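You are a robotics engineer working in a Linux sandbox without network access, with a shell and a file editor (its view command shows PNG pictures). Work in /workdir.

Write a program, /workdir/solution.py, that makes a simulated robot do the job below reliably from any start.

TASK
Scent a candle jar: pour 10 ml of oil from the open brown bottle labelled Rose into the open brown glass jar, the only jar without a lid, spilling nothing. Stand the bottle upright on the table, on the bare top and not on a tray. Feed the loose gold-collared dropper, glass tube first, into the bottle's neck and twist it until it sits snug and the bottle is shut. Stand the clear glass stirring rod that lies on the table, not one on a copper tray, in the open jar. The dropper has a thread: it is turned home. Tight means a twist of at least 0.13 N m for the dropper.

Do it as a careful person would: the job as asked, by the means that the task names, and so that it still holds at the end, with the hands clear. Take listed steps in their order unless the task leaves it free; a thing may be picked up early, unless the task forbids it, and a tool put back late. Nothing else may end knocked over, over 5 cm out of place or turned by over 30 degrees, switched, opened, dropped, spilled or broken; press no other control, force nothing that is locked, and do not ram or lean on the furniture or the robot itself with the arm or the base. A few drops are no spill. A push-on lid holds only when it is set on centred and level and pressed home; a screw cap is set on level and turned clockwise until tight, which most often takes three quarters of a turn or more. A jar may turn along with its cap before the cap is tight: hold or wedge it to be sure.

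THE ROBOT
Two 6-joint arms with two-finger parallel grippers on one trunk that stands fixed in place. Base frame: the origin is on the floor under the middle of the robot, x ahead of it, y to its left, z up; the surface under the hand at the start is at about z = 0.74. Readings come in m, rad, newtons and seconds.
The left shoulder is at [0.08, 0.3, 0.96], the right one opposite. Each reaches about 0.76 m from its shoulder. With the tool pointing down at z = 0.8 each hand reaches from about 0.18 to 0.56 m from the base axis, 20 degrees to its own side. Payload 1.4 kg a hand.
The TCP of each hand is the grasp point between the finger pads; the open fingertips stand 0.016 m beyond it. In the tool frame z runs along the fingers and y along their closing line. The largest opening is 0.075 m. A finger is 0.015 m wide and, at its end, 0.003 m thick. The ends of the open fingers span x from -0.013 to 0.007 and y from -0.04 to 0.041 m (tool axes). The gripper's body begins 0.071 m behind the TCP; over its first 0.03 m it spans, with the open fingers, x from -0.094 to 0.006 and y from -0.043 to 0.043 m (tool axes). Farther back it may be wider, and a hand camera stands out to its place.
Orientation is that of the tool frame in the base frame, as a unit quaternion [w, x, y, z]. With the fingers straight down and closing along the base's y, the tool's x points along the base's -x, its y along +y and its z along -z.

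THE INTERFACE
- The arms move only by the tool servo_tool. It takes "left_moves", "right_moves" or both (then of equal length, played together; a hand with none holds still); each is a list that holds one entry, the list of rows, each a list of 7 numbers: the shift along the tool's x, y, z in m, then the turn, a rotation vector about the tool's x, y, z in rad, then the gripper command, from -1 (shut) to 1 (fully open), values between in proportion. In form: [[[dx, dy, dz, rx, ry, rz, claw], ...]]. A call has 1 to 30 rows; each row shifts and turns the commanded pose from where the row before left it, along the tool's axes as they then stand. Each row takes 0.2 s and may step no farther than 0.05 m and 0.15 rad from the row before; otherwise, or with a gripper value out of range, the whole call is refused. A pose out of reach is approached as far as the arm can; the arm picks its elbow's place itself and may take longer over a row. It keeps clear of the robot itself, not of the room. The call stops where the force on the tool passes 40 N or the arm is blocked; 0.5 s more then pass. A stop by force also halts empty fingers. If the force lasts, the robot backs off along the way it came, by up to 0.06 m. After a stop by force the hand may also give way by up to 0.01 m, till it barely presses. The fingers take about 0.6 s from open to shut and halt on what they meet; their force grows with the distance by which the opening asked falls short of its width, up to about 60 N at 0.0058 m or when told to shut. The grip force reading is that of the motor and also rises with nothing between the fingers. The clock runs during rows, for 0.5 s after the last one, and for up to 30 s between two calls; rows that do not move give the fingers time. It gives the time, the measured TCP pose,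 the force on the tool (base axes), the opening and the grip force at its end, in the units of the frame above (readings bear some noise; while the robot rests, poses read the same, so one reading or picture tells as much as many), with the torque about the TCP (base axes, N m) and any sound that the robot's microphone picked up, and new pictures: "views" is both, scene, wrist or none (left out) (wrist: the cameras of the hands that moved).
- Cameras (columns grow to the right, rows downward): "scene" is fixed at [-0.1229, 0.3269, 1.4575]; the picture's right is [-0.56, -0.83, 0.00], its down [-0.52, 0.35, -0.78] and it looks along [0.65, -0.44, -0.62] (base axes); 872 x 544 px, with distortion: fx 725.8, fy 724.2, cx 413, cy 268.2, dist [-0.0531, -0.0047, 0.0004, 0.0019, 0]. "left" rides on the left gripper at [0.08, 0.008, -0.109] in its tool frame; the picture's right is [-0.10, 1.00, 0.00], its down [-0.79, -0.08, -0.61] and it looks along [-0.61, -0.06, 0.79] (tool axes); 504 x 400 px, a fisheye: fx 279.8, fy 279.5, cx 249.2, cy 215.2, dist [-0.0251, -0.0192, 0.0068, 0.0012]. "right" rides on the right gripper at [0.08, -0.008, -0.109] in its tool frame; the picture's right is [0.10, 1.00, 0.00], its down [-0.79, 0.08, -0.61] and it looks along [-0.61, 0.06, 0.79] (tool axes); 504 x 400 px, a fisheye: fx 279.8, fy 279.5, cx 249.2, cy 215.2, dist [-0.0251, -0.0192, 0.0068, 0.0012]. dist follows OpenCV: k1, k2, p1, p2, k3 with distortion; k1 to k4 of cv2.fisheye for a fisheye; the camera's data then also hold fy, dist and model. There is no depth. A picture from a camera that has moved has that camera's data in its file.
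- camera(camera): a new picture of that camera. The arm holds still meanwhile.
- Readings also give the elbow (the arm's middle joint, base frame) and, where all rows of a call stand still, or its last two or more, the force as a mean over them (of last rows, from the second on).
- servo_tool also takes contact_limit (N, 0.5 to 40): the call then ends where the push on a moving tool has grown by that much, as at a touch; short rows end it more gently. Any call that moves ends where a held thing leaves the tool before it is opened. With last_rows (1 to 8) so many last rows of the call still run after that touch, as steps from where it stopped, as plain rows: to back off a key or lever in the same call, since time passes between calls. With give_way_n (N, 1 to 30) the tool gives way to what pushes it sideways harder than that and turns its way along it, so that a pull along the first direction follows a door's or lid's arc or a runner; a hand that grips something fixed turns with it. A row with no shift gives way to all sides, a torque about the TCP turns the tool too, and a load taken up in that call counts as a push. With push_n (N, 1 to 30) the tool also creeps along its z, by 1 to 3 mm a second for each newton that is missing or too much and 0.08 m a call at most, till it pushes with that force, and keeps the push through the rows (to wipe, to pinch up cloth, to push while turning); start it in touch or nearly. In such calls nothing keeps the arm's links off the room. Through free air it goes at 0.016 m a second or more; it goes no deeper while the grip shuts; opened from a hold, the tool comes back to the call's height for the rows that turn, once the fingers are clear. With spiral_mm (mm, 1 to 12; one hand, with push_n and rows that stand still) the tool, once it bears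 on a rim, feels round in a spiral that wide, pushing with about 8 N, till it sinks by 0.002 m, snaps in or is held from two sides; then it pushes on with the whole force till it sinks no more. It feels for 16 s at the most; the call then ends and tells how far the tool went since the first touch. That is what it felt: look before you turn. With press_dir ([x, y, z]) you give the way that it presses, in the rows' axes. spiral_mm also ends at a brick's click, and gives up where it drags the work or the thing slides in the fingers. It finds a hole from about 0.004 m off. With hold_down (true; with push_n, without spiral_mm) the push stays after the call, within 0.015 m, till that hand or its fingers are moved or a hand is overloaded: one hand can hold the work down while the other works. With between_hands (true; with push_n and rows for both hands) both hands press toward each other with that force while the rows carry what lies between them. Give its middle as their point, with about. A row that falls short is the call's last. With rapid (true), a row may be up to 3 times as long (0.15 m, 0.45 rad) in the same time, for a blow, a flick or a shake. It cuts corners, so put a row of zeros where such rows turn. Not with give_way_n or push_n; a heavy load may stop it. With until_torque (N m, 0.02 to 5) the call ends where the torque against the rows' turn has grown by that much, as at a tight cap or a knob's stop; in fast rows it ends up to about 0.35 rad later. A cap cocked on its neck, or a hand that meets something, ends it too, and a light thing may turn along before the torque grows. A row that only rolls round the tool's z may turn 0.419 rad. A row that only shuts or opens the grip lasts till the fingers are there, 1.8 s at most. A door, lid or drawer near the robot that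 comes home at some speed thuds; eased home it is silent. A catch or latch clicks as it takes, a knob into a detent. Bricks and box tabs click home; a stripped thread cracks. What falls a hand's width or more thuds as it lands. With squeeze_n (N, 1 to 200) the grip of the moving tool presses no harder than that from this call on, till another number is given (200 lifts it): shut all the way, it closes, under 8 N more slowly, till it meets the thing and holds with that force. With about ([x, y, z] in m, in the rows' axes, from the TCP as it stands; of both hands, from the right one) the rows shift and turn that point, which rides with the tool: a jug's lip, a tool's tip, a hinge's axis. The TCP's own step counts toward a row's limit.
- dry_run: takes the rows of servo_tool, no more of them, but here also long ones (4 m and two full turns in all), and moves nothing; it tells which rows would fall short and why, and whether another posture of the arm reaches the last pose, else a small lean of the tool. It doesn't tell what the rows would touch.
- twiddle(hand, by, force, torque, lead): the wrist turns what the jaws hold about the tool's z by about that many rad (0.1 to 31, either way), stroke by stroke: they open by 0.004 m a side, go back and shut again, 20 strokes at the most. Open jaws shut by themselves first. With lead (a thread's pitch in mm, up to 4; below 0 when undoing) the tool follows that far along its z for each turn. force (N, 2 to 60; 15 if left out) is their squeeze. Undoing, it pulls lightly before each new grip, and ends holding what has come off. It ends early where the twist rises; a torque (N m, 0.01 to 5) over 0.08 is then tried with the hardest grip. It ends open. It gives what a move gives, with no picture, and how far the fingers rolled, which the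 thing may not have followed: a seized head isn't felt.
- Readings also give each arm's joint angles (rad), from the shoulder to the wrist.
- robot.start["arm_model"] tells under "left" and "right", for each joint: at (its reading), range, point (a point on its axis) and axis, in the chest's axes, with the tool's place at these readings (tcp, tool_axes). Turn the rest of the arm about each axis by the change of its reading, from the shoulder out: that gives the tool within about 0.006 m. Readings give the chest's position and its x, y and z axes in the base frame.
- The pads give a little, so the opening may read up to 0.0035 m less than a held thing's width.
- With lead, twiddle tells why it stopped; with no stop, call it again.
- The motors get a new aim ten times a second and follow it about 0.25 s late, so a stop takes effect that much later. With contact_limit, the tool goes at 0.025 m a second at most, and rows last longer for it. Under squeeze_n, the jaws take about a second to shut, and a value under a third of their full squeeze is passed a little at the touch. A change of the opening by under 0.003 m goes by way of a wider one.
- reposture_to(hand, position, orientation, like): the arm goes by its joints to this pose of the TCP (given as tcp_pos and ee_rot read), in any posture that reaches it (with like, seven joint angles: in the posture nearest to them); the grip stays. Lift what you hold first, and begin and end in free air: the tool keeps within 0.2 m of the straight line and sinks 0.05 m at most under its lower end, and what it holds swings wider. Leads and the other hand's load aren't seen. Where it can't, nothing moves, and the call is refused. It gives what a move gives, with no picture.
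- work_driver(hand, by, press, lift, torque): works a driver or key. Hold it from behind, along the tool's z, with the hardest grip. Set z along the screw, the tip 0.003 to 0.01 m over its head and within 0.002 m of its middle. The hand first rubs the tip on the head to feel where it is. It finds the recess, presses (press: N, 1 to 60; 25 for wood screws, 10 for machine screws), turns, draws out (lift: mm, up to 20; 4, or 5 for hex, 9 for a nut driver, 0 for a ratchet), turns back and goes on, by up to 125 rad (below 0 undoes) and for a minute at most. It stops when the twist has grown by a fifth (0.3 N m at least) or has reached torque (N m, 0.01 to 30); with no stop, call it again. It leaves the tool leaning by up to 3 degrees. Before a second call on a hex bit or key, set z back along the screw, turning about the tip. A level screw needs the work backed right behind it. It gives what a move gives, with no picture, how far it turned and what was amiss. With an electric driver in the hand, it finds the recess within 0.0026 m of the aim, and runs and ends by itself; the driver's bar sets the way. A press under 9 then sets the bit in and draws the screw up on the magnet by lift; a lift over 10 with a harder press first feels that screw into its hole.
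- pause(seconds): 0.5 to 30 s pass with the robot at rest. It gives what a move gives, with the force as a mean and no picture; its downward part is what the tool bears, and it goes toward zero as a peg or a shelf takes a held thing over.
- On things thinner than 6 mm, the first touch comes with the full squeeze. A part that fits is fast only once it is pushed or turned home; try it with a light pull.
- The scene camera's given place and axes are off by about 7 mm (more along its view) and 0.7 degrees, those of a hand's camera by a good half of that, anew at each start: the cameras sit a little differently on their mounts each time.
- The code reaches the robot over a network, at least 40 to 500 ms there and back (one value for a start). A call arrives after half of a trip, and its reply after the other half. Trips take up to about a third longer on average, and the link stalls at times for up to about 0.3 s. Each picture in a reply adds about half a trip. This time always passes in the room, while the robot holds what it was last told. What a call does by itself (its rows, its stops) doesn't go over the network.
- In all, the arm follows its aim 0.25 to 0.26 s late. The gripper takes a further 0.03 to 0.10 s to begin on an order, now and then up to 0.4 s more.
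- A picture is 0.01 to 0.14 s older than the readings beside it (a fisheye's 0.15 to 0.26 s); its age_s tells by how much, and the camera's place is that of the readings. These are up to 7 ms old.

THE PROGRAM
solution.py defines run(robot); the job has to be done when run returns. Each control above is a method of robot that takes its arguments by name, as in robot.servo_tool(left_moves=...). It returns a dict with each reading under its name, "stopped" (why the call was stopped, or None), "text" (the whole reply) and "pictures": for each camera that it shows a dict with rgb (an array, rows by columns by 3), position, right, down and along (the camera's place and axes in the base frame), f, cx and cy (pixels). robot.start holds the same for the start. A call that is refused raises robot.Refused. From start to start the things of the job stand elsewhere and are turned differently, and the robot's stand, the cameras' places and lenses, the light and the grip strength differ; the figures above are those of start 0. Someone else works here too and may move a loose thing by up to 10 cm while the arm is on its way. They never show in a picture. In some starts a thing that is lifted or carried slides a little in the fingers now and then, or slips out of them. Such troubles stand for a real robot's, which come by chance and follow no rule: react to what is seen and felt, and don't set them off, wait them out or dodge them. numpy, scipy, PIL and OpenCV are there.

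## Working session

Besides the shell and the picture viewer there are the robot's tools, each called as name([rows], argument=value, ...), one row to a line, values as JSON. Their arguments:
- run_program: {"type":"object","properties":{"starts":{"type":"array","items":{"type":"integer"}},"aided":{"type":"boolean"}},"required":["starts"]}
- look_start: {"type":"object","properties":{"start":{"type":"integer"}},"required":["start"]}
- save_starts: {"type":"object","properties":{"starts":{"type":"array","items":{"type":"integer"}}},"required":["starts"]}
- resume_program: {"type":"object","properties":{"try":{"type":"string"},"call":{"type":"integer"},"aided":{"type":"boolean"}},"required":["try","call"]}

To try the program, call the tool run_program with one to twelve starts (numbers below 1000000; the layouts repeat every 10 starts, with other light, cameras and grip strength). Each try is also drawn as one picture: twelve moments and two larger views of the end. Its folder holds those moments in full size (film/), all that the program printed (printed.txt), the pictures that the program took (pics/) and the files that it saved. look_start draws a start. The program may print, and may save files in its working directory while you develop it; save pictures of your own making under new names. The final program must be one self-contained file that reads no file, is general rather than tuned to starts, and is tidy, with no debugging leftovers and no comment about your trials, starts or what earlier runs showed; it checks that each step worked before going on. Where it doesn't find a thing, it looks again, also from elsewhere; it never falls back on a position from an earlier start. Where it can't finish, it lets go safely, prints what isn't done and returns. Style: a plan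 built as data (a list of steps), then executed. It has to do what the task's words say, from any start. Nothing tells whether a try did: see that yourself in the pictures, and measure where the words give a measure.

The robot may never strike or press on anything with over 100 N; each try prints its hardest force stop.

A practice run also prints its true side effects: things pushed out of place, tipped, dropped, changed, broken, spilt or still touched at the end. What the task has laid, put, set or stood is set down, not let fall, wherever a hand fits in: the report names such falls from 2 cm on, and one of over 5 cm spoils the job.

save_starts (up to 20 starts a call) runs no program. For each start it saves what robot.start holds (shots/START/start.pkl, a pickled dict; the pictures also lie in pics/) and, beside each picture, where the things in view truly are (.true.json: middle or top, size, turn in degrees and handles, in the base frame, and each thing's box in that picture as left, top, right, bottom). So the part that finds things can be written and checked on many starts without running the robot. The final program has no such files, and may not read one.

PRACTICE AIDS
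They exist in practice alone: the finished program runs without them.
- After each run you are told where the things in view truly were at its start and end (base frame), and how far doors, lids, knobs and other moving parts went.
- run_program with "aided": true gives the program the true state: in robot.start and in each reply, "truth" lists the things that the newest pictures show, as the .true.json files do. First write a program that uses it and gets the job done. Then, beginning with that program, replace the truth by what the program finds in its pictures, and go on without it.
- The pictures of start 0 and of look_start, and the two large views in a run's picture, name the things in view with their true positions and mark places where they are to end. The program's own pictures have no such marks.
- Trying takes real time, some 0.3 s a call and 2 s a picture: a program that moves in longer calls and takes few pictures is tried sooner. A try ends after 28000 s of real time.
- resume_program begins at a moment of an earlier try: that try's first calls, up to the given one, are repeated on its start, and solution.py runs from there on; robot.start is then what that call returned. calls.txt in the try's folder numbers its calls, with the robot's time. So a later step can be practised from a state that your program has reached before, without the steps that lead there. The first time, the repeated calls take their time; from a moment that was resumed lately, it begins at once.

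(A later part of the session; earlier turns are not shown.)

```bash
cd /workdir/dev; wc -l base.py survey.py motion.py vision.py job.py devtools.py x.py e7.py; cat sm.sh; ./sm.sh 024
```

```text
  194 base.py
  191 survey.py
  249 motion.py
  351 vision.py
  737 job.py
   37 devtools.py
   34 x.py
    2 e7.py
 1795 total
#!/bin/bash
for d in /workdir/runs/$1_start*; do echo ${d##*start} $(grep -h "poured\|\] tilt\|felt\|twists\|rod_in_jar\|\] dry" $d/log.txt | awk '{ if ($2=="tilt") printf "(%s) ", $4; else if ($2=="poured") {printf "%s ", $3; if ($3==0) printf "of %s ", $5} else if ($2=="dry") printf "d%.0f/%.2f ", 1000*$3,$4; else if ($2=="twists") printf "tw %s %s ", $(NF-1), $NF; else printf "%s %s ", $2, $3}'); done
10 0 of 21.36 d15/0.74 (91.31) 7.897 d15/0.70 (92.59) 8.137 d15/0.62 (93.28) 10.29 felt 0.08608 tw 0.385] 403.2 rod_in_jar 0.04816
11 0 of 20.52 d13/0.60 (91.76) 6.461 d12/0.73 (94.03) 7.299 d13/0.69 (95.53) 8.256 d11/0.71 (96.33) 10.77 felt 0.08381
12 0 of 21 d16/0.66 (91.4) 7.419 d16/0.72 (93.09) 10.17 felt 0.0851 tw 0.245] 388.8 rod_in_jar 0.04628
13 0 of 21.12 d12/0.83 (91.17) 7.179 d13/0.89 (92.69) 9.333 d10/0.86 (93.14) 9.573 felt 0.08606 tw 0.435] 374.4 rod_in_jar 0.04131
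14 0 of 21.24 d13/0.79 (90.86) 7.179 d13/0.74 (92.65) 9.573 felt 0.08752 tw ] 417.6 rod_in_jar 0.0389
15 0 of 21.12 d16/0.68 (91.28) 6.94 d15/0.71 (93.1) 9.932 felt 0.09463 felt 0.08224 tw ] 403.2 rod_in_jar 0.0418
16 0 of 21.36 d14/0.67 (91.08) 6.94 d14/0.62 (92.38) 7.538 d13/0.83 (93.83) 10.29 felt 0.08742 tw 0.505] 417.6 rod_in_jar 0.03832
17 0 of 21 d17/0.62 (91.31) 6.94 d16/0.67 (93.11) 9.573 felt 0.09627 felt 0.1009 felt 0.09682 felt 0.09909 felt 0.08612 tw ] 374.4 rod_in_jar 0.04141
18 0 of 21.24 d14/0.60 (91.22) 7.06 d14/0.65 (93.06) 9.573 felt 0.08498 tw ] 403.2 rod_in_jar 0.04199
19 0 of 18.25 d7/0.84 (93.19) 4.188 d7/0.74 (96.29) 8.256 d8/0.70 (96.98) 9.333 d8/0.80 (97.31) 9.573 felt 0.08649 tw 0.305] 388.8 rod_in_jar 0.04055
```

```bash
cd /workdir/dev; cat job.py
```

```text
from vision import *  # DEV

DOSE = 10.0
TIGHT = 0.22
SEATED = 0.09
FINGERTIPS = np.array([[0.005, -0.0398, 0.016], [0.005, 0.0398, 0.016]])
SURVEY_PLACES = [(0.46, 0.33, 0.92, 0, 80), (0.50, 0.36, 0.92, 45, 75), (0.47, 0.33, 0.91, 5, 50),
                 (0.50, 0.32, 0.92, -45, 80), (0.50, 0.26, 0.93, -95, 80), (0.47, 0.17, 0.93, -70, 52)]
LOOKOUTS = [(0.48, -0.04, 0.92, -40, 56), (0.38, 0.0, 0.91, -10, 66), (0.33, 0.12, 0.89, -20, 85)]
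PARK = (0.30, 0.42, 0.93, 25, 80)
PARK_UPRIGHT = (0.42, 0.42, 0.92, 20, 35)
WORK_MIDDLE = np.array([0.42, 0.03, TABLE])
BOTTLE_SPOT = np.array([0.37, 0.12, TABLE])
LAYING_SPOT = np.array([0.35, -0.04, TABLE])


def fingertip(grey, near):
    """The pixel where a dark finger ends."""
    half, zoom = 28, 4
    x, y = np.round(near).astype(int) - half
    patch = cv2.GaussianBlur(grey, (0, 0), 0.6)[y:y + 2 * half, x:x + 2 * half]
    patch = cv2.resize(patch, None, fx=zoom, fy=zoom, interpolation=cv2.INTER_CUBIC)
    dark = (patch < (np.percentile(patch, 3) + np.median(patch)) / 2).astype(np.uint8)
    _, labels, stats, _ = cv2.connectedComponentsWithStats(dark)
    rows, columns = np.nonzero(labels == 1 + stats[1:, cv2.CC_STAT_AREA].argmax())
    return (np.array([columns[rows < rows.min() + 3 * zoom].mean(), rows.min()]) + 0.5) / zoom - 0.5 + [x, y]


def posture(arm, place):
    """The joint angles for a place (x, y, z, yaw, dip) of the left hand, mirrored for the right."""
    x, y, z, yaw, dip = place
    pose = frame(tool_rot(arm.sign * yaw * DEG, dip * DEG), [x, arm.sign * y, z])
    return arm.chain.solve(pose, arm.chain.rest, arm.chain.reported)


def facing(arm, point):
    return bearing(point - arm.chain.points[0])


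def across(foot):
    """The way that the right hand's fingers point when both hands work on the bottle, clear of the trunk."""
    return np.interp(foot[0], [0.3, 0.36], [90, 70]) * DEG


def side_grasp(point, yaw, dip, short=0.0):
    return frame(tool_rot(yaw, dip), point - short * heading(yaw))


def lying_grasp(name, pose, sense, lean):
    """The grasp from above on the dropper's collar or the rod's end, with the fingertips at the table."""
    point = apply(pose, sense * {"dropper": 0.001, "rod": 0.048}[name] * UP)
    rot = tool_rot(bearing(sense * pose[:3, 2]), np.pi / 2 + lean)
    return frame(rot, point - rot[:, 2] * (TABLE + 0.017 - point[2]) / np.cos(lean))


def steadying_grasp(foot):
    """A low grasp on the bottle with the camera uppermost, which leaves its neck free for the other hand."""
    return frame(tool_rot(across(foot), 132 * DEG), foot + 0.046 * UP)


def twisting_grasps(foot, height=0.085):
    """Grasps on the collar along one clockwise stroke."""
    return [side_grasp(foot + (height + 0.002) * UP, across(foot) + off * DEG, 20 * DEG, 0.006) for off in np.linspace(35, -37, 16)]


def upright(hold, point, yaw):
    """The tool's pose that has the held thing upright at the point while the fingers point along `yaw`."""
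    return frame(turn((yaw - bearing(inverse(hold)[:3, 2])) * UP), point) @ inverse(hold)


def tilt_that_keeps(ml):
    """The tilt at which the bottle stops running with this much left; the oil clings 0.004 m deep over its lip."""
    cells = (np.indices((28, 28, 88)).reshape(3, -1).T + [-13.5, -13.5, 2]) / 1000
    cells = cells[np.hypot(cells[:, 0], cells[:, 1]) < np.interp(cells[:, 2], *BOTTLE.profile.T) - BOTTLE.radius + BORE]
    tilts = np.arange(40, 120, 0.5) * DEG
    kept = [np.sum((cells - [0.002, 0, BOTTLE.height]) @ [-np.sin(tilt), 0, np.cos(tilt)] < 0) / 1000 for tilt in tilts]
    return float(np.interp(-ml, -np.array(kept), tilts))


def choose(options, merit, what):
    """The first option that is good enough, or else the best one."""
    best, chosen = 0.0, None
    for option in options:
        value = merit(option)
        if value > best + 0.02:
            best, chosen = value, option
        if best > 0.7:
            break
    log("choose", what, best, chosen)  # LOG
    if chosen is None:
        raise Trouble(f"there is no way to {what}")
    return chosen


class Worker:
    """Finds things on the table, picks them up and puts them down."""

    def __init__(self, robot):
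        self.rig = Rig(robot)
        self.left, self.right = self.arms = list(self.rig.arms.values())
        self.poses, self.views, self.bare = self.rig.poses, {}, None

    def see(self, arm):
        view = develop(self.rig.look(arm.side), arm.width)
        keep(self, view)  # LOG
        return view

    def survey(self):
        """Calibrates arms and cameras, and notes what lies where."""
        rig, survey = self.rig, self.rig.survey
        survey.add(*map(rig.look, ("scene", *SIDES)))
        for place in SURVEY_PLACES:
            rig.play({arm: [posture(arm, place)] for arm in self.arms})
            survey.add(*map(rig.look, SIDES))
        for side in SIDES:
            views = [view for view in survey.views if view.side == side]
            grey = np.percentile([view.rgb.mean(-1) for view in views], 70, axis=0).astype(np.float32)
            tips = [fingertip(grey, near) for near in views[0].project(FINGERTIPS, survey.mount(side))]
            survey.tips[side] = views[0], FINGERTIPS, np.array(tips)
        for arm in (self.right, self.left):
            self.park(rig.other(arm))
            for place in LOOKOUTS:
                rig.travel(arm, posture(arm, place))
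                survey.add(rig.look(arm.side))
        if min(map(survey.tied, SIDES)) < 5:
            raise Trouble("the cameras' pictures do not fit together")
        views = [develop(view, WIDE) for view in survey.views if view.side]
        self.bare = bare_room(views, Plan.GRID[::2, ::2])
        for name, side in (("jar", "left"), ("bottle", "left"), ("dropper", "right"), ("rod", "right")):
            self.locate(name, [view for view in views if view.side == side][-5:], WORK_MIDDLE, 0.3)

    def holder(self, name):
        return next((arm for arm in self.arms if arm.holds == name), None)

    def note(self, name, pose):
        """Records where a thing rests, as an obstacle too."""
        solid, self.poses[name] = KINDS[name].solid, pose
        if KINDS[name].search is find_standing:
            self.rig.posts[name] = [(*pose[:2, 3], solid.radius, pose[2, 3] + solid.height)]
        else:
            self.rig.posts[name] = [(x, y, radius + 0.002, z + radius) for x, y, z, radius in solid.balls(pose)]

    def room_at(self, point, but=()):
        """How far a point of the table is from everything on it."""
        cell = np.round((point[:2] - Plan.CORNER) / (2 * Plan.PITCH)).astype(int)
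        posts = [post for name, posts in self.rig.posts.items() if name not in but for post in posts]
        return min([self.bare[tuple(cell)]] + [np.hypot(point[0] - x, point[1] - y) - radius for x, y, radius, _ in posts])

    def locate(self, name, views, middle, reach):
        """Searches the views for a thing and notes it; tells whether they show it."""
        kind, best, agreed = KINDS[name], None, KINDS[name].sure + 0.1
        taken = [(KINDS[other].solid, self.poses[other]) for other in self.rig.posts if other != name]
        for guess, score in kind.search(kind.solid, views, np.r_[middle[:2], kind.rest], reach, taken) if views else ():
            log("  guess", name, guess[:3, 3], score)  # LOG
            if score < kind.least or agreed > 0.6:
                break
            best, agreed = max((best, agreed), fit(kind.parts, views, guess, kind.spread), key=lambda found: found[1])
        log("locate", name, best, agreed)  # LOG
        if best is not None:
            self.note(name, best)
            self.views[name] = views
        return best is not None

    def visit(self, arm, poses):
        """Goes to the first of the poses that the arm can get to; tells whether there was one."""
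        for joints in map(arm.reach, poses):
            path = joints is not None and self.rig.clearance(arm, joints) > 0.015 and self.rig.route(arm, joints)
            if path:
                self.rig.play({arm: path})
                return True
        return False

    def peer(self, arm, point, swerve, distance=0.25):
        """Looks down at a point from one side; gives no view where the arm cannot get there."""
        dips = np.interp(point[0], [0.24, 0.34], [92, 68]), 60, 48
        rots = [tool_rot(facing(arm, point) + arm.sign * swerve * DEG, dip * DEG) for dip in dips]
        sights = [[0.08, 0, -0.109] + (distance + more) * unit([-0.25, 0, 1]) for more in (0, 0.04, 0.08)]
        return [self.see(arm)] if self.visit(arm, [frame(rot, point - rot @ sight) for rot in rots for sight in sights]) else []

    def watch(self, arm, point):
        """Brings the other hand's camera to see this hand's work from the side."""
        yaws = bearing(arm.pose()[:3, 2]) + arm.sign * np.array([105, 90, 120, 75, 135, 60]) * DEG
        places = [side_grasp(point, yaw, dip * DEG, short) for short, yaw, dip in product((0.115, 0.16, 0.21), yaws, (45, 55, 30))]
        if not self.visit(self.rig.other(arm), places):
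            raise Trouble("there is no place to watch from")

    def find(self, name, arm):
        """Looks for a thing afresh: near its last place, and failing that all over the table, with either hand."""
        free = [arm for arm in (arm, self.rig.other(arm)) if not arm.holds]
        for which, *swerves in ((0, -25, 20), (0, 45, -5), (-1, -25, 20), (-1, -50, 5), (0, 30, -40)):
            arm = free[which]
            self.park(self.rig.other(arm))
            arm.opening = WIDE
            if name in self.poses:
                point = np.r_[self.poses[name][:2, 3], TABLE + 0.025]
                views = [view for swerve in swerves for view in self.peer(arm, point, swerve)]
                if name == "bottle":
                    self.locate("jar", views, point, 0.2)
                if self.locate(name, views, point, 0.19 if name == "rod" else 0.13):
                    if np.linalg.norm(self.poses[name][:2, 3] - point[:2]) < 0.04:
                        return self.poses[name]
                    continue
            spots = [WORK_MIDDLE + [x, y, 0] for x, y in ((-0.08, 0.2), (0.1, 0.14), (0.04, -0.1), (-0.1, -0.16), (-0.1, 0.02))]
            self.locate(name, [view for spot in spots for view in self.peer(arm, spot, swerves[1] / 2, 0.29)], WORK_MIDDLE, 0.36)
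        raise Trouble(f"the {name} cannot be found")

    def confirm(self, name, *views):
        """Checks in the views that the thing has not been moved, and refines its pose."""
        kind = KINDS[name]
        pose, agreed = fit(kind.parts, views, self.poses[name], np.minimum(kind.spread, [1, 1, 1, 0.002, 0.002, 0.0005]))
        log("confirm", name, 1000 * (pose - self.poses[name])[:3, 3], agreed)  # LOG
        if agreed < kind.sure or apart(pose, self.poses[name])[0] > 0.008:
            raise Trouble(f"the {name} is not where it was")
        self.note(name, pose)
        return pose

    def regard(self, arm, *views):
        """Finds how the held thing sits in the fingers now; gives its pose."""
        kind, views, pose, agreed = KINDS[arm.holds], views or [self.see(arm)], None, 0.35
        for count, (slide, swing) in enumerate(product((0, -0.006, 0.006, -0.012), (0, 0.12, -0.12, 0.24, -0.24))):
            guess = arm.pose() @ frame(turn([0, swing, 0])) @ arm.hold @ frame(None, slide * UP)
            pose, agreed = max((pose, agreed), fit(kind.parts, views, guess, HELD), key=lambda found: found[1])
            if agreed > 0.83 - 0.02 * count:
                break
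        log("regard", arm.holds, agreed, *([] if pose is None else [1000 * (inverse(arm.pose()) @ pose - arm.hold)[:3, 3], (inverse(arm.pose()) @ pose - arm.hold)[:3, 2] / DEG]))  # LOG
        if pose is None:
            raise Trouble(f"the {arm.holds} cannot be made out in the hand")
        self.carry(arm, arm.holds, inverse(arm.pose()) @ pose)
        return pose

    def sight(self, arm, name):
        """Measures the held thing against the standing one, with both hands' cameras from two sides."""
        views = [self.see(arm), self.see(self.rig.other(arm))]
        pose = self.confirm(name, *views)
        for view in views:
            off = (pose - fit(KINDS[name].parts, [view], pose, [0, 0, 0, 0.002, 0.002, 0.001], (3, 3))[0])[:3, 3]
            ray = unit(apply(pose, 0.05 * UP) - view.pose[:3, 3])
            view.pose = shifted(view.pose, off - ray * (ray @ off))
        mark("sight", vp=[view.pose for view in views])  # LOG
        return self.regard(arm, *views)

    def ease(self, arm, poses, opening=None, ignore=()):
        """How well the arm keeps off its joints' ends and off other things along the poses; below 0 it cannot go."""
        first = arm.reach(poses[0])
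        path = None if first is None else arm.follow(poses, first)
        if path is None:
            return -1.0
        free = min(self.rig.clearance(arm, joints, opening, False, [*SIDES, *ignore], TABLE - 0.03) for joints in path)
        return min(min(map(arm.chain.margin, path)) / 0.3 - 0.15, (free - 0.004) / 0.016, 1.0)

    def ease_down(self, arm, grasp, name):
        return self.ease(arm, [shifted(grasp, 0.05 * UP), grasp], KINDS[name].width + 0.026, [name])

    def park(self, arm):
        joints = posture(arm, PARK_UPRIGHT if arm.holds == "bottle" else PARK)
        if np.max(abs(arm.aim - joints)) > 0.05:
            self.rig.travel(arm, joints)
        if not arm.holds:
            arm.opening = WIDE

    def rise(self, arm):
        """Lifts the hand straight up, till what it holds is above all that stands on the table."""
        pose = arm.aimed_pose()
        lowest = min([pose[2, 3], *apply(pose, arm.burden[:, :3])[:, 2]])
        for lift in (TABLE + 0.125 - lowest) * np.array([1, 0.7, 0.4]):
            if lift > 0 and arm.follow(line(pose, shifted(pose, lift * UP))):
                self.rig.glide(arm, shifted(pose, lift * UP), step=0.012)
                return

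    def withdraw(self, arm):
        """Opens the fingers and draws them back from what is between them."""
        if arm.opening == 0:
            self.let_go(arm)
        pose = arm.aimed_pose()
        for back in (0.05, 0.03):
            if arm.follow(line(pose, pose @ frame(None, -back * UP))):
                self.rig.glide(arm, pose @ frame(None, -back * UP), step=0.008)
                return

    def clasp(self, arm, name, squeeze=200):
        """Shuts the fingers on the thing, which centres it between them."""
        arm.hold = inverse(arm.pose()) @ self.poses[name]
        arm.hold[1, 3] = -arm.hold[1, 2] * inverse(arm.hold)[2, 3]
        if abs(self.rig.grip(arm, 0.0, squeeze_n=squeeze) - KINDS[name].width) > 0.0035:
            raise Trouble(f"the fingers have missed the {name}")

    def carry(self, arm, name, hold):
        arm.holds, arm.hold, arm.burden = name, hold, KINDS[name].solid.balls(hold)
        self.rig.posts.pop(name, None)

    def let_go(self, arm, by=0.026):
        if arm.holds:
            name = self.rig.unload(arm)
< truncated lines 294-423 >
...o this tilt and rights it again; gives the tilt that it reached."""
        rig, arm, dry = self.rig, self.left, tilt - 12 * DEG

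        def swing(start, end, count):
            rig.glide(arm, *[self.tipped(*way, angle) for angle in np.linspace(start, end, count)], step=0.02, swing=0.12)

        def tilt_now():
            return np.arccos((arm.pose() @ arm.hold)[2, 2])

        try:
            swing(0, dry, 16)
            view = self.see(arm)
            view.free &= ~BOTTLE.mask(view, self.regard(arm, view), 2)
            log("dry", self.stream_room(way), fit(KINDS["jar"].parts, [view], self.poses["jar"], NEARBY)[1])  # LOG
            if self.stream_room(way) < 0.007 or fit(KINDS["jar"].parts, [view], self.poses["jar"], NEARBY)[1] < 0.4:
                raise Trouble("the oil would not fall clear into the jar")
            swing(dry, tilt - 0.5 * DEG, 14)
            rig.settle(arm, self.tipped(*way, tilt), 0.0005, 3)
            rig.call("pause", seconds=8)
            log("tilt", tilt / DEG, tilt_now() / DEG)  # LOG
            return tilt_now()
        finally:
            if arm.holds:
                swing(tilt_now(), 0, 20)

    def pour(self):
        """Pours in parts, and measures after each what the bottle has lost."""
        arm, tilt = self.left, None
        if "jar" not in self.poses:
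            self.find("jar", self.right)
        way = self.pouring_way()
        self.rise(arm)
        self.rig.travel(arm, self.tipped(*way, 0))
        for _ in range(7):
            self.rig.settle(arm, self.tipped(*way, 0), 0.002)
            full, left = self.gauge()
            missing = DOSE - (full - left)
            log("poured", full - left, "of", full)  # LOG
            if missing < 0.5:
                return
            bias = 0.0 if tilt is None else np.clip(tilt - tilt_that_keeps(left), -1.5 * DEG, 8 * DEG)
            share = 0.65 if tilt is None else np.interp(missing, [0.5, 2.5, 6], [0.4, 0.9, 0.8])
            tilt = self.tip(way, tilt_that_keeps(left - share * missing) + bias)
        raise Trouble("the oil does not run")

    def workable(self, spot):
        """How well both hands can get at a bottle that stands on the spot."""
        ignore = ["bottle", "dropper"][:1 + self.fed]
        return min(self.ease(self.left, [steadying_grasp(spot)], 0.057, ignore), self.ease(self.right, twisting_grasps(spot)[::5], 0.035, ignore))

    def stand_bottle(self):
        """Stands the bottle on a bare spot of the table where both hands can work on it, unless it is on one."""
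        arm, foot = self.left, self.poses["bottle"][:3, 3]
        if not arm.holds and self.room_at(foot, ["bottle", "dropper"]) > 0.02 and self.workable(foot) > 0.1:
            return
        self.take_bottle()

        def cost(spot):
            gaps = [min(np.hypot(spot[0] - x, spot[1] - y) for x, y, _, _ in posts) for posts in self.rig.posts.values()]
            return np.linalg.norm((spot - BOTTLE_SPOT) * [1, 0.5, 0]) + 3 * np.maximum(0.115 - np.array(gaps), 0).sum()

        def merit(place):
            tool = upright(arm.hold, *place)
            return min(self.ease(arm, [shifted(tool, 0.11 * UP), tool, tool @ frame(None, -0.05 * UP)], 0.057), self.workable(place[0]))

        spots = sorted((spot for spot in grid(BOTTLE_SPOT, (0.08, 0.2), 0.02) if self.room_at(spot) > 0.045), key=cost)
        spot, yaw = choose([(spot, facing(arm, spot) - off * DEG) for spot in spots for off in (15, 50)], merit, "stand the bottle on bare table")
        self.rise(arm)
        self.rig.travel(arm, upright(arm.hold, spot + 0.11 * UP, yaw))
        self.rig.glide(arm, upright(arm.hold, spot + 0.03 * UP, yaw))
        self.regard(arm)
        self.lower(arm, upright(arm.hold, spot, yaw), 0.025 * UP - 0.045 * heading(yaw))
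        self.confirm("bottle", self.see(arm))

    def over_neck(self, height):
        """The right tool's pose that has the dropper on the bottle's axis, with its collar at this height."""
        foot = self.poses["bottle"][:3, 3]
        return upright(self.right.hold, foot + height * UP, across(foot))

    def tube_tip(self):
        """How far the tip of the dropper's tube is from the bottle's axis, and how high above its foot."""
        off = apply(self.sight(self.right, "bottle"), TUBE.profile[0, 0] * UP) - self.poses["bottle"][:3, 3]
        log("tip", 1000 * off, *true_gap(self))  # LOG
        return np.hypot(*off[:2]), off[2]

    def feed(self):
        rig, arm = self.rig, self.right
        if self.fed:
            return
        if self.holder("dropper") and not (arm.holds and arm.hold[0, 2] < 0 and arm.hold[2, 2] < -0.15):
            self.lay_down(self.holder("dropper"))
        if not arm.holds:
            self.take_lying("dropper", [(arm, 1, 20 * DEG)])
        self.park(self.left)
        self.rise(arm)
        rig.travel(arm, self.over_neck(0.195))
        self.watch(arm, self.poses["bottle"][:3, 3] + 0.125 * UP)
        for _ in range(7):
            aside, height = self.tube_tip()
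            if aside < 0.0017 and height < BOTTLE.height + 0.009:
                break
            rig.creep(arm, self.over_neck(0.176 if aside > 0.005 else 0.169))
            rig.creep(arm, self.over_neck(0.169))
        else:
            raise Trouble("the tube does not come over the bottle's neck")
        rig.creep(arm, self.over_neck(0.154), 0.004)
        aside, height = self.tube_tip()
        if aside > 0.007 or height > BOTTLE.height - 0.002:
            raise Trouble("the tube does not go into the bottle")
        for height in (0.136, 0.118, 0.105):
            rig.creep(arm, self.over_neck(height), 0.002)
        self.fed = True

    def steady_bottle(self):
        rig, arm = self.rig, self.left
        if arm.opening > 0:
            grasp, arm.opening = steadying_grasp(self.poses["bottle"][:3, 3]), 0.057
            rig.travel(arm, shifted(grasp, 0.03 * UP - 0.06 * heading(bearing(grasp[:3, 2]))))
            rig.glide(arm, grasp, step=0.008)
            rig.settle(arm, grasp)
            self.clasp(arm, "bottle")

    def collar_on_bottle(self, *views):
        """How high on the bottle the views show the collar; None where they show none."""
        heights = []
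        for view in views:
            bottle = fit(KINDS["bottle"].parts, [view], self.poses["bottle"], NEARBY)[0]
            heights.append(collar_height(view, bottle))
            log("collar", heights[-1], 1000 * (bottle - self.poses["bottle"])[:3, 3], *true_gap(self)); mark("collar", b=bottle)  # LOG
        return None if None in heights else float(np.mean(heights))

    def grasp_collar(self, height, stage, squeeze=200):
        """Brings the right hand's fingers round the collar, at this stage of a stroke, and shuts them."""
        rig, arm = self.rig, self.right
        self.note("bottle", frame(None, np.r_[apply(self.left.pose() @ self.left.hold, height * UP)[:2], self.poses["bottle"][2, 3]]))
        self.note("dropper", shifted(self.poses["bottle"], height * UP))
        stroke, arm.opening = twisting_grasps(self.poses["bottle"][:3, 3], height), 0.035
        if apart(arm.pose(), stroke[0])[0] > 0.03:
            rig.travel(arm, stroke[7] @ frame(None, -0.05 * UP))
        nearest = np.argmin([apart(arm.pose(), grasp)[1] for grasp in stroke])
        rig.glide(arm, *stroke[nearest:stage:-1], stroke[stage], step=0.008, swing=0.12)
        rig.settle(arm, stroke[stage], 0.0015)
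        self.clasp(arm, "dropper", squeeze)
        return stroke

    def seat(self):
        """Feels the collar down over the neck, lets go and looks whether it sits."""
        rig, arm = self.rig, self.right
        for spiral in (3, 4, 4, 5, 5):
            if not arm.holds:
                rig.travel(arm, twisting_grasps(self.poses["bottle"][:3, 3])[7] @ frame(None, -0.05 * UP))
                height = self.collar_on_bottle(self.see(arm))
                if height is None:
                    break
                if height < SEATED:
                    return
                self.grasp_collar(height, 7)
                self.carry(arm, "dropper", arm.hold)
            rig.creep(arm, self.over_neck(0.1))
            rig.play({arm: [arm.aim]}, push_n=5, spiral_mm=spiral, press_dir=(-arm.aimed_pose()[2, :3]).tolist())
            log("felt", (arm.pose() @ arm.hold - self.poses["bottle"])[2, 3])  # LOG
            if (arm.pose() @ arm.hold - self.poses["bottle"])[2, 3] < SEATED + 0.003:
                self.withdraw(arm)
            else:
                rig.creep(arm, self.over_neck(0.104))
        raise Trouble("the collar does not go over the bottle's neck")

    def twist(self):
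        """Turns the collar, stroke by stroke, till both wrists feel that it is tight."""
        rig, arm, twists = self.rig, self.right, []
        for _ in range(10):
            stroke = self.grasp_collar(0.085, 0, 40)
            for k in range(1, len(stroke), 3):
                rig.glide(arm, *[shifted(grasp, -0.001 * UP) for grasp in stroke[k:k + 3]])
                self.wound += apart(stroke[0], stroke[3])[1]
                twists.append((arm.torque[2] - self.left.torque[2]) / 2)
                if np.mean(twists[-2:]) > TIGHT + np.clip(np.median(twists[:8]), 0, 0.1):
                    log("twists", np.array(twists), self.wound / DEG)  # LOG
                    return
            rig.grip(arm, 0.035)
        log("twists", np.array(twists))  # LOG
        raise Trouble("the dropper does not get tight")

    def leave_bottle(self):
        self.withdraw(self.right)
        self.withdraw(self.left)
        view = self.see(self.right)
        self.confirm("bottle", view)
        height = self.collar_on_bottle(view)
        if height is None or height > SEATED:
            raise Trouble("the dropper does not sit on the bottle")

    def rod_path(self, hold, yaw, swerve):
        """The tool's poses that bring the rod down into the jar and lean it on the rim."""
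        floor = self.poses["jar"][:3, 3] + JAR_FLOOR * UP
        poses = [upright(hold, floor + (ROD.height + lift) * UP, yaw) for lift in (0.105, 0.05, 0.008, 0)]
        return poses[:-1] + [turned(poses[-1], floor, cross(UP, heading(yaw + swerve)) * 17 * DEG)]

    def rod_way(self, arm, hold):
        best = facing(arm, self.poses["jar"][:3, 3])
        ways = [(best + off * DEG, swerve * DEG) for off, swerve in product((0, 20, -20), (0, 50, -50, 90, -90))]
        return choose(ways, lambda way: self.ease(arm, self.rod_path(hold, *way), 0.033, ["jar"]) - 0.15, "reach the jar with the rod")

    def take_rod(self):
        if self.holder("rod"):
            return
        lying, lean, arms = along(KINDS["rod"].rest * UP, [1, 0, 0]), 12 * DEG, []
        for arm in (self.right, self.left):
            with suppress(Trouble):
                self.rod_way(arm, inverse(lying_grasp("rod", lying, 1, lean)) @ lying)
                arms.append(arm)
        if not arms:
            raise Trouble("neither hand reaches the jar")
        self.take_lying("rod", list(product(arms, (1, -1), [lean])))

    def rod_stands(self):
        self.find("jar", self.left)
        log("rod_in_jar", rod_in_jar(self.views["jar"], self.poses["jar"]), self.rig.robot.truth.get("glass stirring rod")); mark("injar")  # LOG
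        return rod_in_jar(self.views["jar"], self.poses["jar"]) > 0.012

    def stand_rod(self):
        rig, jar = self.rig, self.poses["jar"][:3, 3]
        if not self.holder("rod") and "rod" in self.poses and np.linalg.norm((self.poses["rod"][:3, 3] - jar)[:2]) < 0.06 and self.rod_stands():
            return
        self.take_rod()
        arm = self.holder("rod")
        if arm.hold[0, 2] > 0:
            self.carry(arm, "rod", arm.hold @ frame(turn([np.pi, 0, 0])))
        way = self.rod_way(arm, arm.hold)
        self.park(rig.other(arm))
        self.rise(arm)
        rig.travel(arm, self.rod_path(arm.hold, *way)[0])
        self.watch(arm, self.poses["jar"][:3, 3] + 0.16 * UP)
        self.sight(arm, "jar")
        for pose in self.rod_path(arm.hold, *way):
            rig.creep(arm, pose, 0.002)
            log("rod", 1000 * (arm.pose() - pose)[:3, 3])  # LOG
        self.withdraw(arm)
        if not self.rod_stands():
            raise Trouble("the rod does not stand in the jar")

    def clear_hands(self):
        for arm in self.arms:
            self.park(arm)

    def back_off(self):
        """Takes both hands out of whatever they were at, keeping only what they carry."""
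        with suppress(Trouble):
            self.rig.call("pause", seconds=1)
        for arm in (self.right, self.left):
            if (not arm.holds or self.fed and arm.holds == "dropper") and arm.pose()[2, 3] < TABLE + 0.14:
                self.withdraw(arm)
        for arm in sorted(self.arms, key=lambda arm: bool(arm.holds)):
            if arm.holds:
                self.rise(arm)
            self.park(arm)

    def look_again(self, names):
        for name in names:
            if not self.holder(name):
                self.find(name, self.left)
                if name == "bottle":
                    self.fed = not self.holder("dropper") and self.collar_on_bottle(*self.views[name]) is not None
        self.clear_hands()

    def give_up(self):
        with suppress(Trouble):
            self.back_off()
        for arm in self.arms:
            with suppress(Trouble):
                if arm.holds == "bottle":
                    self.stand_bottle()
                elif arm.holds:
                    self.lay_down(arm)
                self.park(arm)


Step = namedtuple("Step", "goal actions look_again_for")
PLAN = [
    Step("survey the table", [Job.survey], []),
    Step("pour 10 ml of oil into the jar", [Job.take_bottle, Job.pour], ["jar"]),
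    Step("stand the bottle on the bare table", [Job.stand_bottle], ["bottle"]),
    Step("feed the dropper into the bottle and twist it tight",
         [Job.stand_bottle, Job.feed, Job.steady_bottle, Job.seat, Job.twist, Job.leave_bottle], ["bottle"]),
    Step("stand the rod in the jar", [Job.stand_rod], ["jar"]),
    Step("clear the hands", [Job.clear_hands], []),
]
ATTEMPTS = 6


def carry_out(job, step):
    """Does a step, and begins it anew with a fresh look where it fails; tells whether it got done."""
    for attempt in range(ATTEMPTS):
        try:
            if attempt:
                job.back_off()
                job.look_again(step.look_again_for)
            for action in step.actions:
                action(job)
                checkpoint(job.rig, job, action.__name__)  # LOG
            return True
        except Trouble as trouble:
            print(f"While trying to {step.goal}: {trouble}.")
            log("TROUBLE", trouble)  # LOG
    return False


def run(robot):
    job = Job(robot)
    for number, step in enumerate(PLAN):
        if not carry_out(job, step):
            job.give_up()
            print("Not done: " + "; ".join(step.goal for step in PLAN[number:]) + ".")
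            return
    print("The job is done.")
```

```bash
cd /workdir/dev; sed -n 290,426p job.py
```

```text
    def let_go(self, arm, by=0.026):
        if arm.holds:
            name = self.rig.unload(arm)
            self.note(name, self.poses[name])
        width = arm.width
        self.rig.grip(arm, width + 0.007)
        self.rig.grip(arm, min(width + by, WIDE))

    def pick(self, arm, name, grasp_on, back):
        """Takes the thing up by the grasp that `grasp_on` gives for its pose, coming in from `back`."""
        rig = self.rig
        self.park(rig.other(arm))
        arm.opening = KINDS[name].width + 0.026
        rig.travel(arm, shifted(grasp_on(self.poses[name]), back))
        grasp = grasp_on(self.confirm(name, self.see(arm)))
        rig.glide(arm, shifted(grasp, 0.6 * back), grasp, step=0.008)
        rig.settle(arm, grasp)
        self.confirm(name, self.see(arm))
        self.clasp(arm, name)
        log("picked", name, arm.width, 1000 * arm.hold[:3, 3], 1000 * (arm.pose() - grasp)[:3, 3])  # LOG
        self.carry(arm, name, arm.hold)
        rig.glide(arm, shifted(grasp, 0.03 * UP), step=0.005)

    def lower(self, arm, goal, back):
        """Sets the held thing down with the tool at the goal, lets go and draws back."""
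        self.rig.glide(arm, shifted(goal, 0.008 * UP), step=0.008)
        self.rig.settle(arm, shifted(goal, 0.004 * UP))
        self.rig.settle(arm, shifted(goal, -0.0005 * UP), tries=3)
        self.let_go(arm)
        self.rig.glide(arm, shifted(arm.aimed_pose(), back), step=0.008)

    def lay_down(self, arm, merit=lambda place: 1.0):
        """Lays the held dropper or rod on free table, where `merit` of its pose is good."""
        name, held, places = arm.holds, arm.pose() @ arm.hold, []
        level = tool_rot(0, np.pi / 2 + np.arctan(arm.hold[2, 2] / arm.hold[0, 2])) @ arm.hold[:3, :3]
        for spot, off in product(grid(np.r_[LAYING_SPOT[:2], KINDS[name].rest], (0.07, 0.25), 0.02), (40, 70, 0, -40, -90)):
            yaw = facing(self.right, spot) + off * DEG
            place = frame(turn((yaw - bearing(level[:, 2])) * UP) @ level, spot)
            if all(self.room_at(ball) > 0.03 for ball in KINDS[name].solid.balls(place)[::3]):
                places.append(place)
        places.sort(key=lambda place: np.dot(apart(place, held), [1, 0.03]))
        place = choose(places, lambda place: min(self.ease_down(arm, place @ inverse(arm.hold), name), merit(place)), f"lay the {name} down")
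        self.rig.travel(arm, shifted(place @ inverse(arm.hold), 0.04 * UP))
        self.lower(arm, place @ inverse(arm.hold), 0.05 * UP)

    def take_lying(self, name, holds):
        """Picks the thing up by one of the holds (hand, sense, lean); where none is in reach, first lays it elsewhere."""
        def merit(hold, pose=None):
            return self.ease_down(hold[0], lying_grasp(name, self.poses[name] if pose is None else pose, *hold[1:]), name)

        def take(holds):
            arm, *how = choose(holds, merit, f"grasp the {name}")
            self.pick(arm, name, lambda pose: lying_grasp(name, pose, *how), 0.05 * UP)
            return arm

        self.find(name, holds[0][0])
        if not any(merit(hold) > 0.3 for hold in holds):
            arm = take(product((self.right, self.left), (-1, 1), np.array([0, -15, 15, -30]) * DEG))
            self.lay_down(arm, lambda place: max(merit(hold, place) for hold in holds))
            self.find(name, holds[0][0])
        take(holds)


class Job(Worker):
    """The steps of scenting the candle jar. Each can be begun again after it has failed."""

    def __init__(self, robot):
        super().__init__(robot)
        self.levels, self.fed, self.wound = [], False, 0.0

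    def take_bottle(self):
        arm = self.left
        if arm.holds:
            return
        bottle = self.find("bottle", arm)
        label, best = label_bearing(self.views["bottle"], bottle), facing(arm, bottle[:3, 3]) - 35 * DEG

        def grasp(yaw, pose=bottle):
            return side_grasp(pose[:3, 3] + 0.043 * UP, yaw, 35 * DEG, 0.006)

        def back(yaw):
            return 0.025 * UP - 0.05 * heading(yaw)

        yaws = sorted(np.arange(-130, 70, 10) * DEG, key=lambda yaw: abs(yaw - best) + 5 * max(0, -np.cos(yaw - label) - 0.4))
        yaw = choose(yaws, lambda yaw: self.ease(arm, [shifted(grasp(yaw), back(yaw)), grasp(yaw)], 0.057, ["bottle", "dropper"][:1 + self.fed]), "grasp the bottle")
        self.pick(arm, "bottle", lambda pose: grasp(yaw, pose), back(yaw))
        self.regard(arm)

    def tipped(self, yaw, swerve, tilt):
        """The left tool's pose that tips the bottle with its lip over the jar, as low as is safe."""
        hold, way, raised = self.left.hold, heading(yaw + swerve), max(np.cos(tilt), 0)
        lip = self.poses["jar"][:3, 3] + (JAR.height + 0.018) * UP - 0.004 * way
        pose = turned(upright(hold, lip - BOTTLE.height * UP - 0.007 * way, yaw), lip, cross(UP, way) * tilt)
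        pose = shifted(pose, 0.085 * raised ** 1.5 * UP)
        balls = np.vstack([hand_balls(2 * BOTTLE.radius), BOTTLE.balls(hold)])
        while room(np.c_[apply(pose, balls[:, :3]), balls[:, 3]], self.rig.posts["jar"]) < 0.013 + 0.02 * raised:
            pose = shifted(pose, 0.001 * UP)
        return pose

    def stream_room(self, way):
        """How far from the hand the oil falls."""
        pose, balls = self.tipped(*way, 92 * DEG), hand_balls(self.left.width)
        x, y, z = apply(pose @ self.left.hold, BOTTLE.height * UP)
        return room(np.c_[apply(pose, balls[:, :3]), balls[:, 3]], [(x, y, 0, z - 0.007)])

    def pouring_way(self):
        """The hand's yaw and the way from it that the bottle tips. A bottle that sits too badly is put down."""
        def merit(way):
            poses = (self.tipped(*way, tilt * DEG) for tilt in range(0, 106, 15))
            clear = (self.stream_room(way) - 0.0075) / 0.008
            return min(clear, self.ease(self.left, list(poses), ignore=["jar"])) if clear > 0 else 0

        best = facing(self.left, self.poses["jar"][:3, 3])
        ways = [(best + off * DEG, swerve * DEG) for swerve, off in product((-40, -50, -30, -60), (-40, -50, -30, -60, -20, 0))]
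        try:
            return choose(ways, merit, "tip the bottle over the jar")
        except Trouble:
            self.stand_bottle()
            raise

    def gauge(self):
        """How many ml the upright bottle in the hand held at first, and holds now."""
        view = self.see(self.left)
        level = oil_level(view, self.regard(self.left, view), 0.007, self.levels[-1] + 0.002 if self.levels else 0.06)
        mark("level", b=self.left.pose() @ self.left.hold)  # LOG
        if level is None:
            raise Trouble("the oil's level cannot be made out")
        self.levels.append(level)
        self.confirm("jar", view)
        return np.pi * BORE ** 2 * (np.array([self.levels[0], level]) - 0.0015) * 1e6

    def tip(self, way, tilt):
        """Tips the bottle till it has run out to this tilt and rights it again; gives the tilt that it reached."""
        rig, arm, dry = self.rig, self.left, tilt - 12 * DEG

        def swing(start, end, count):
```

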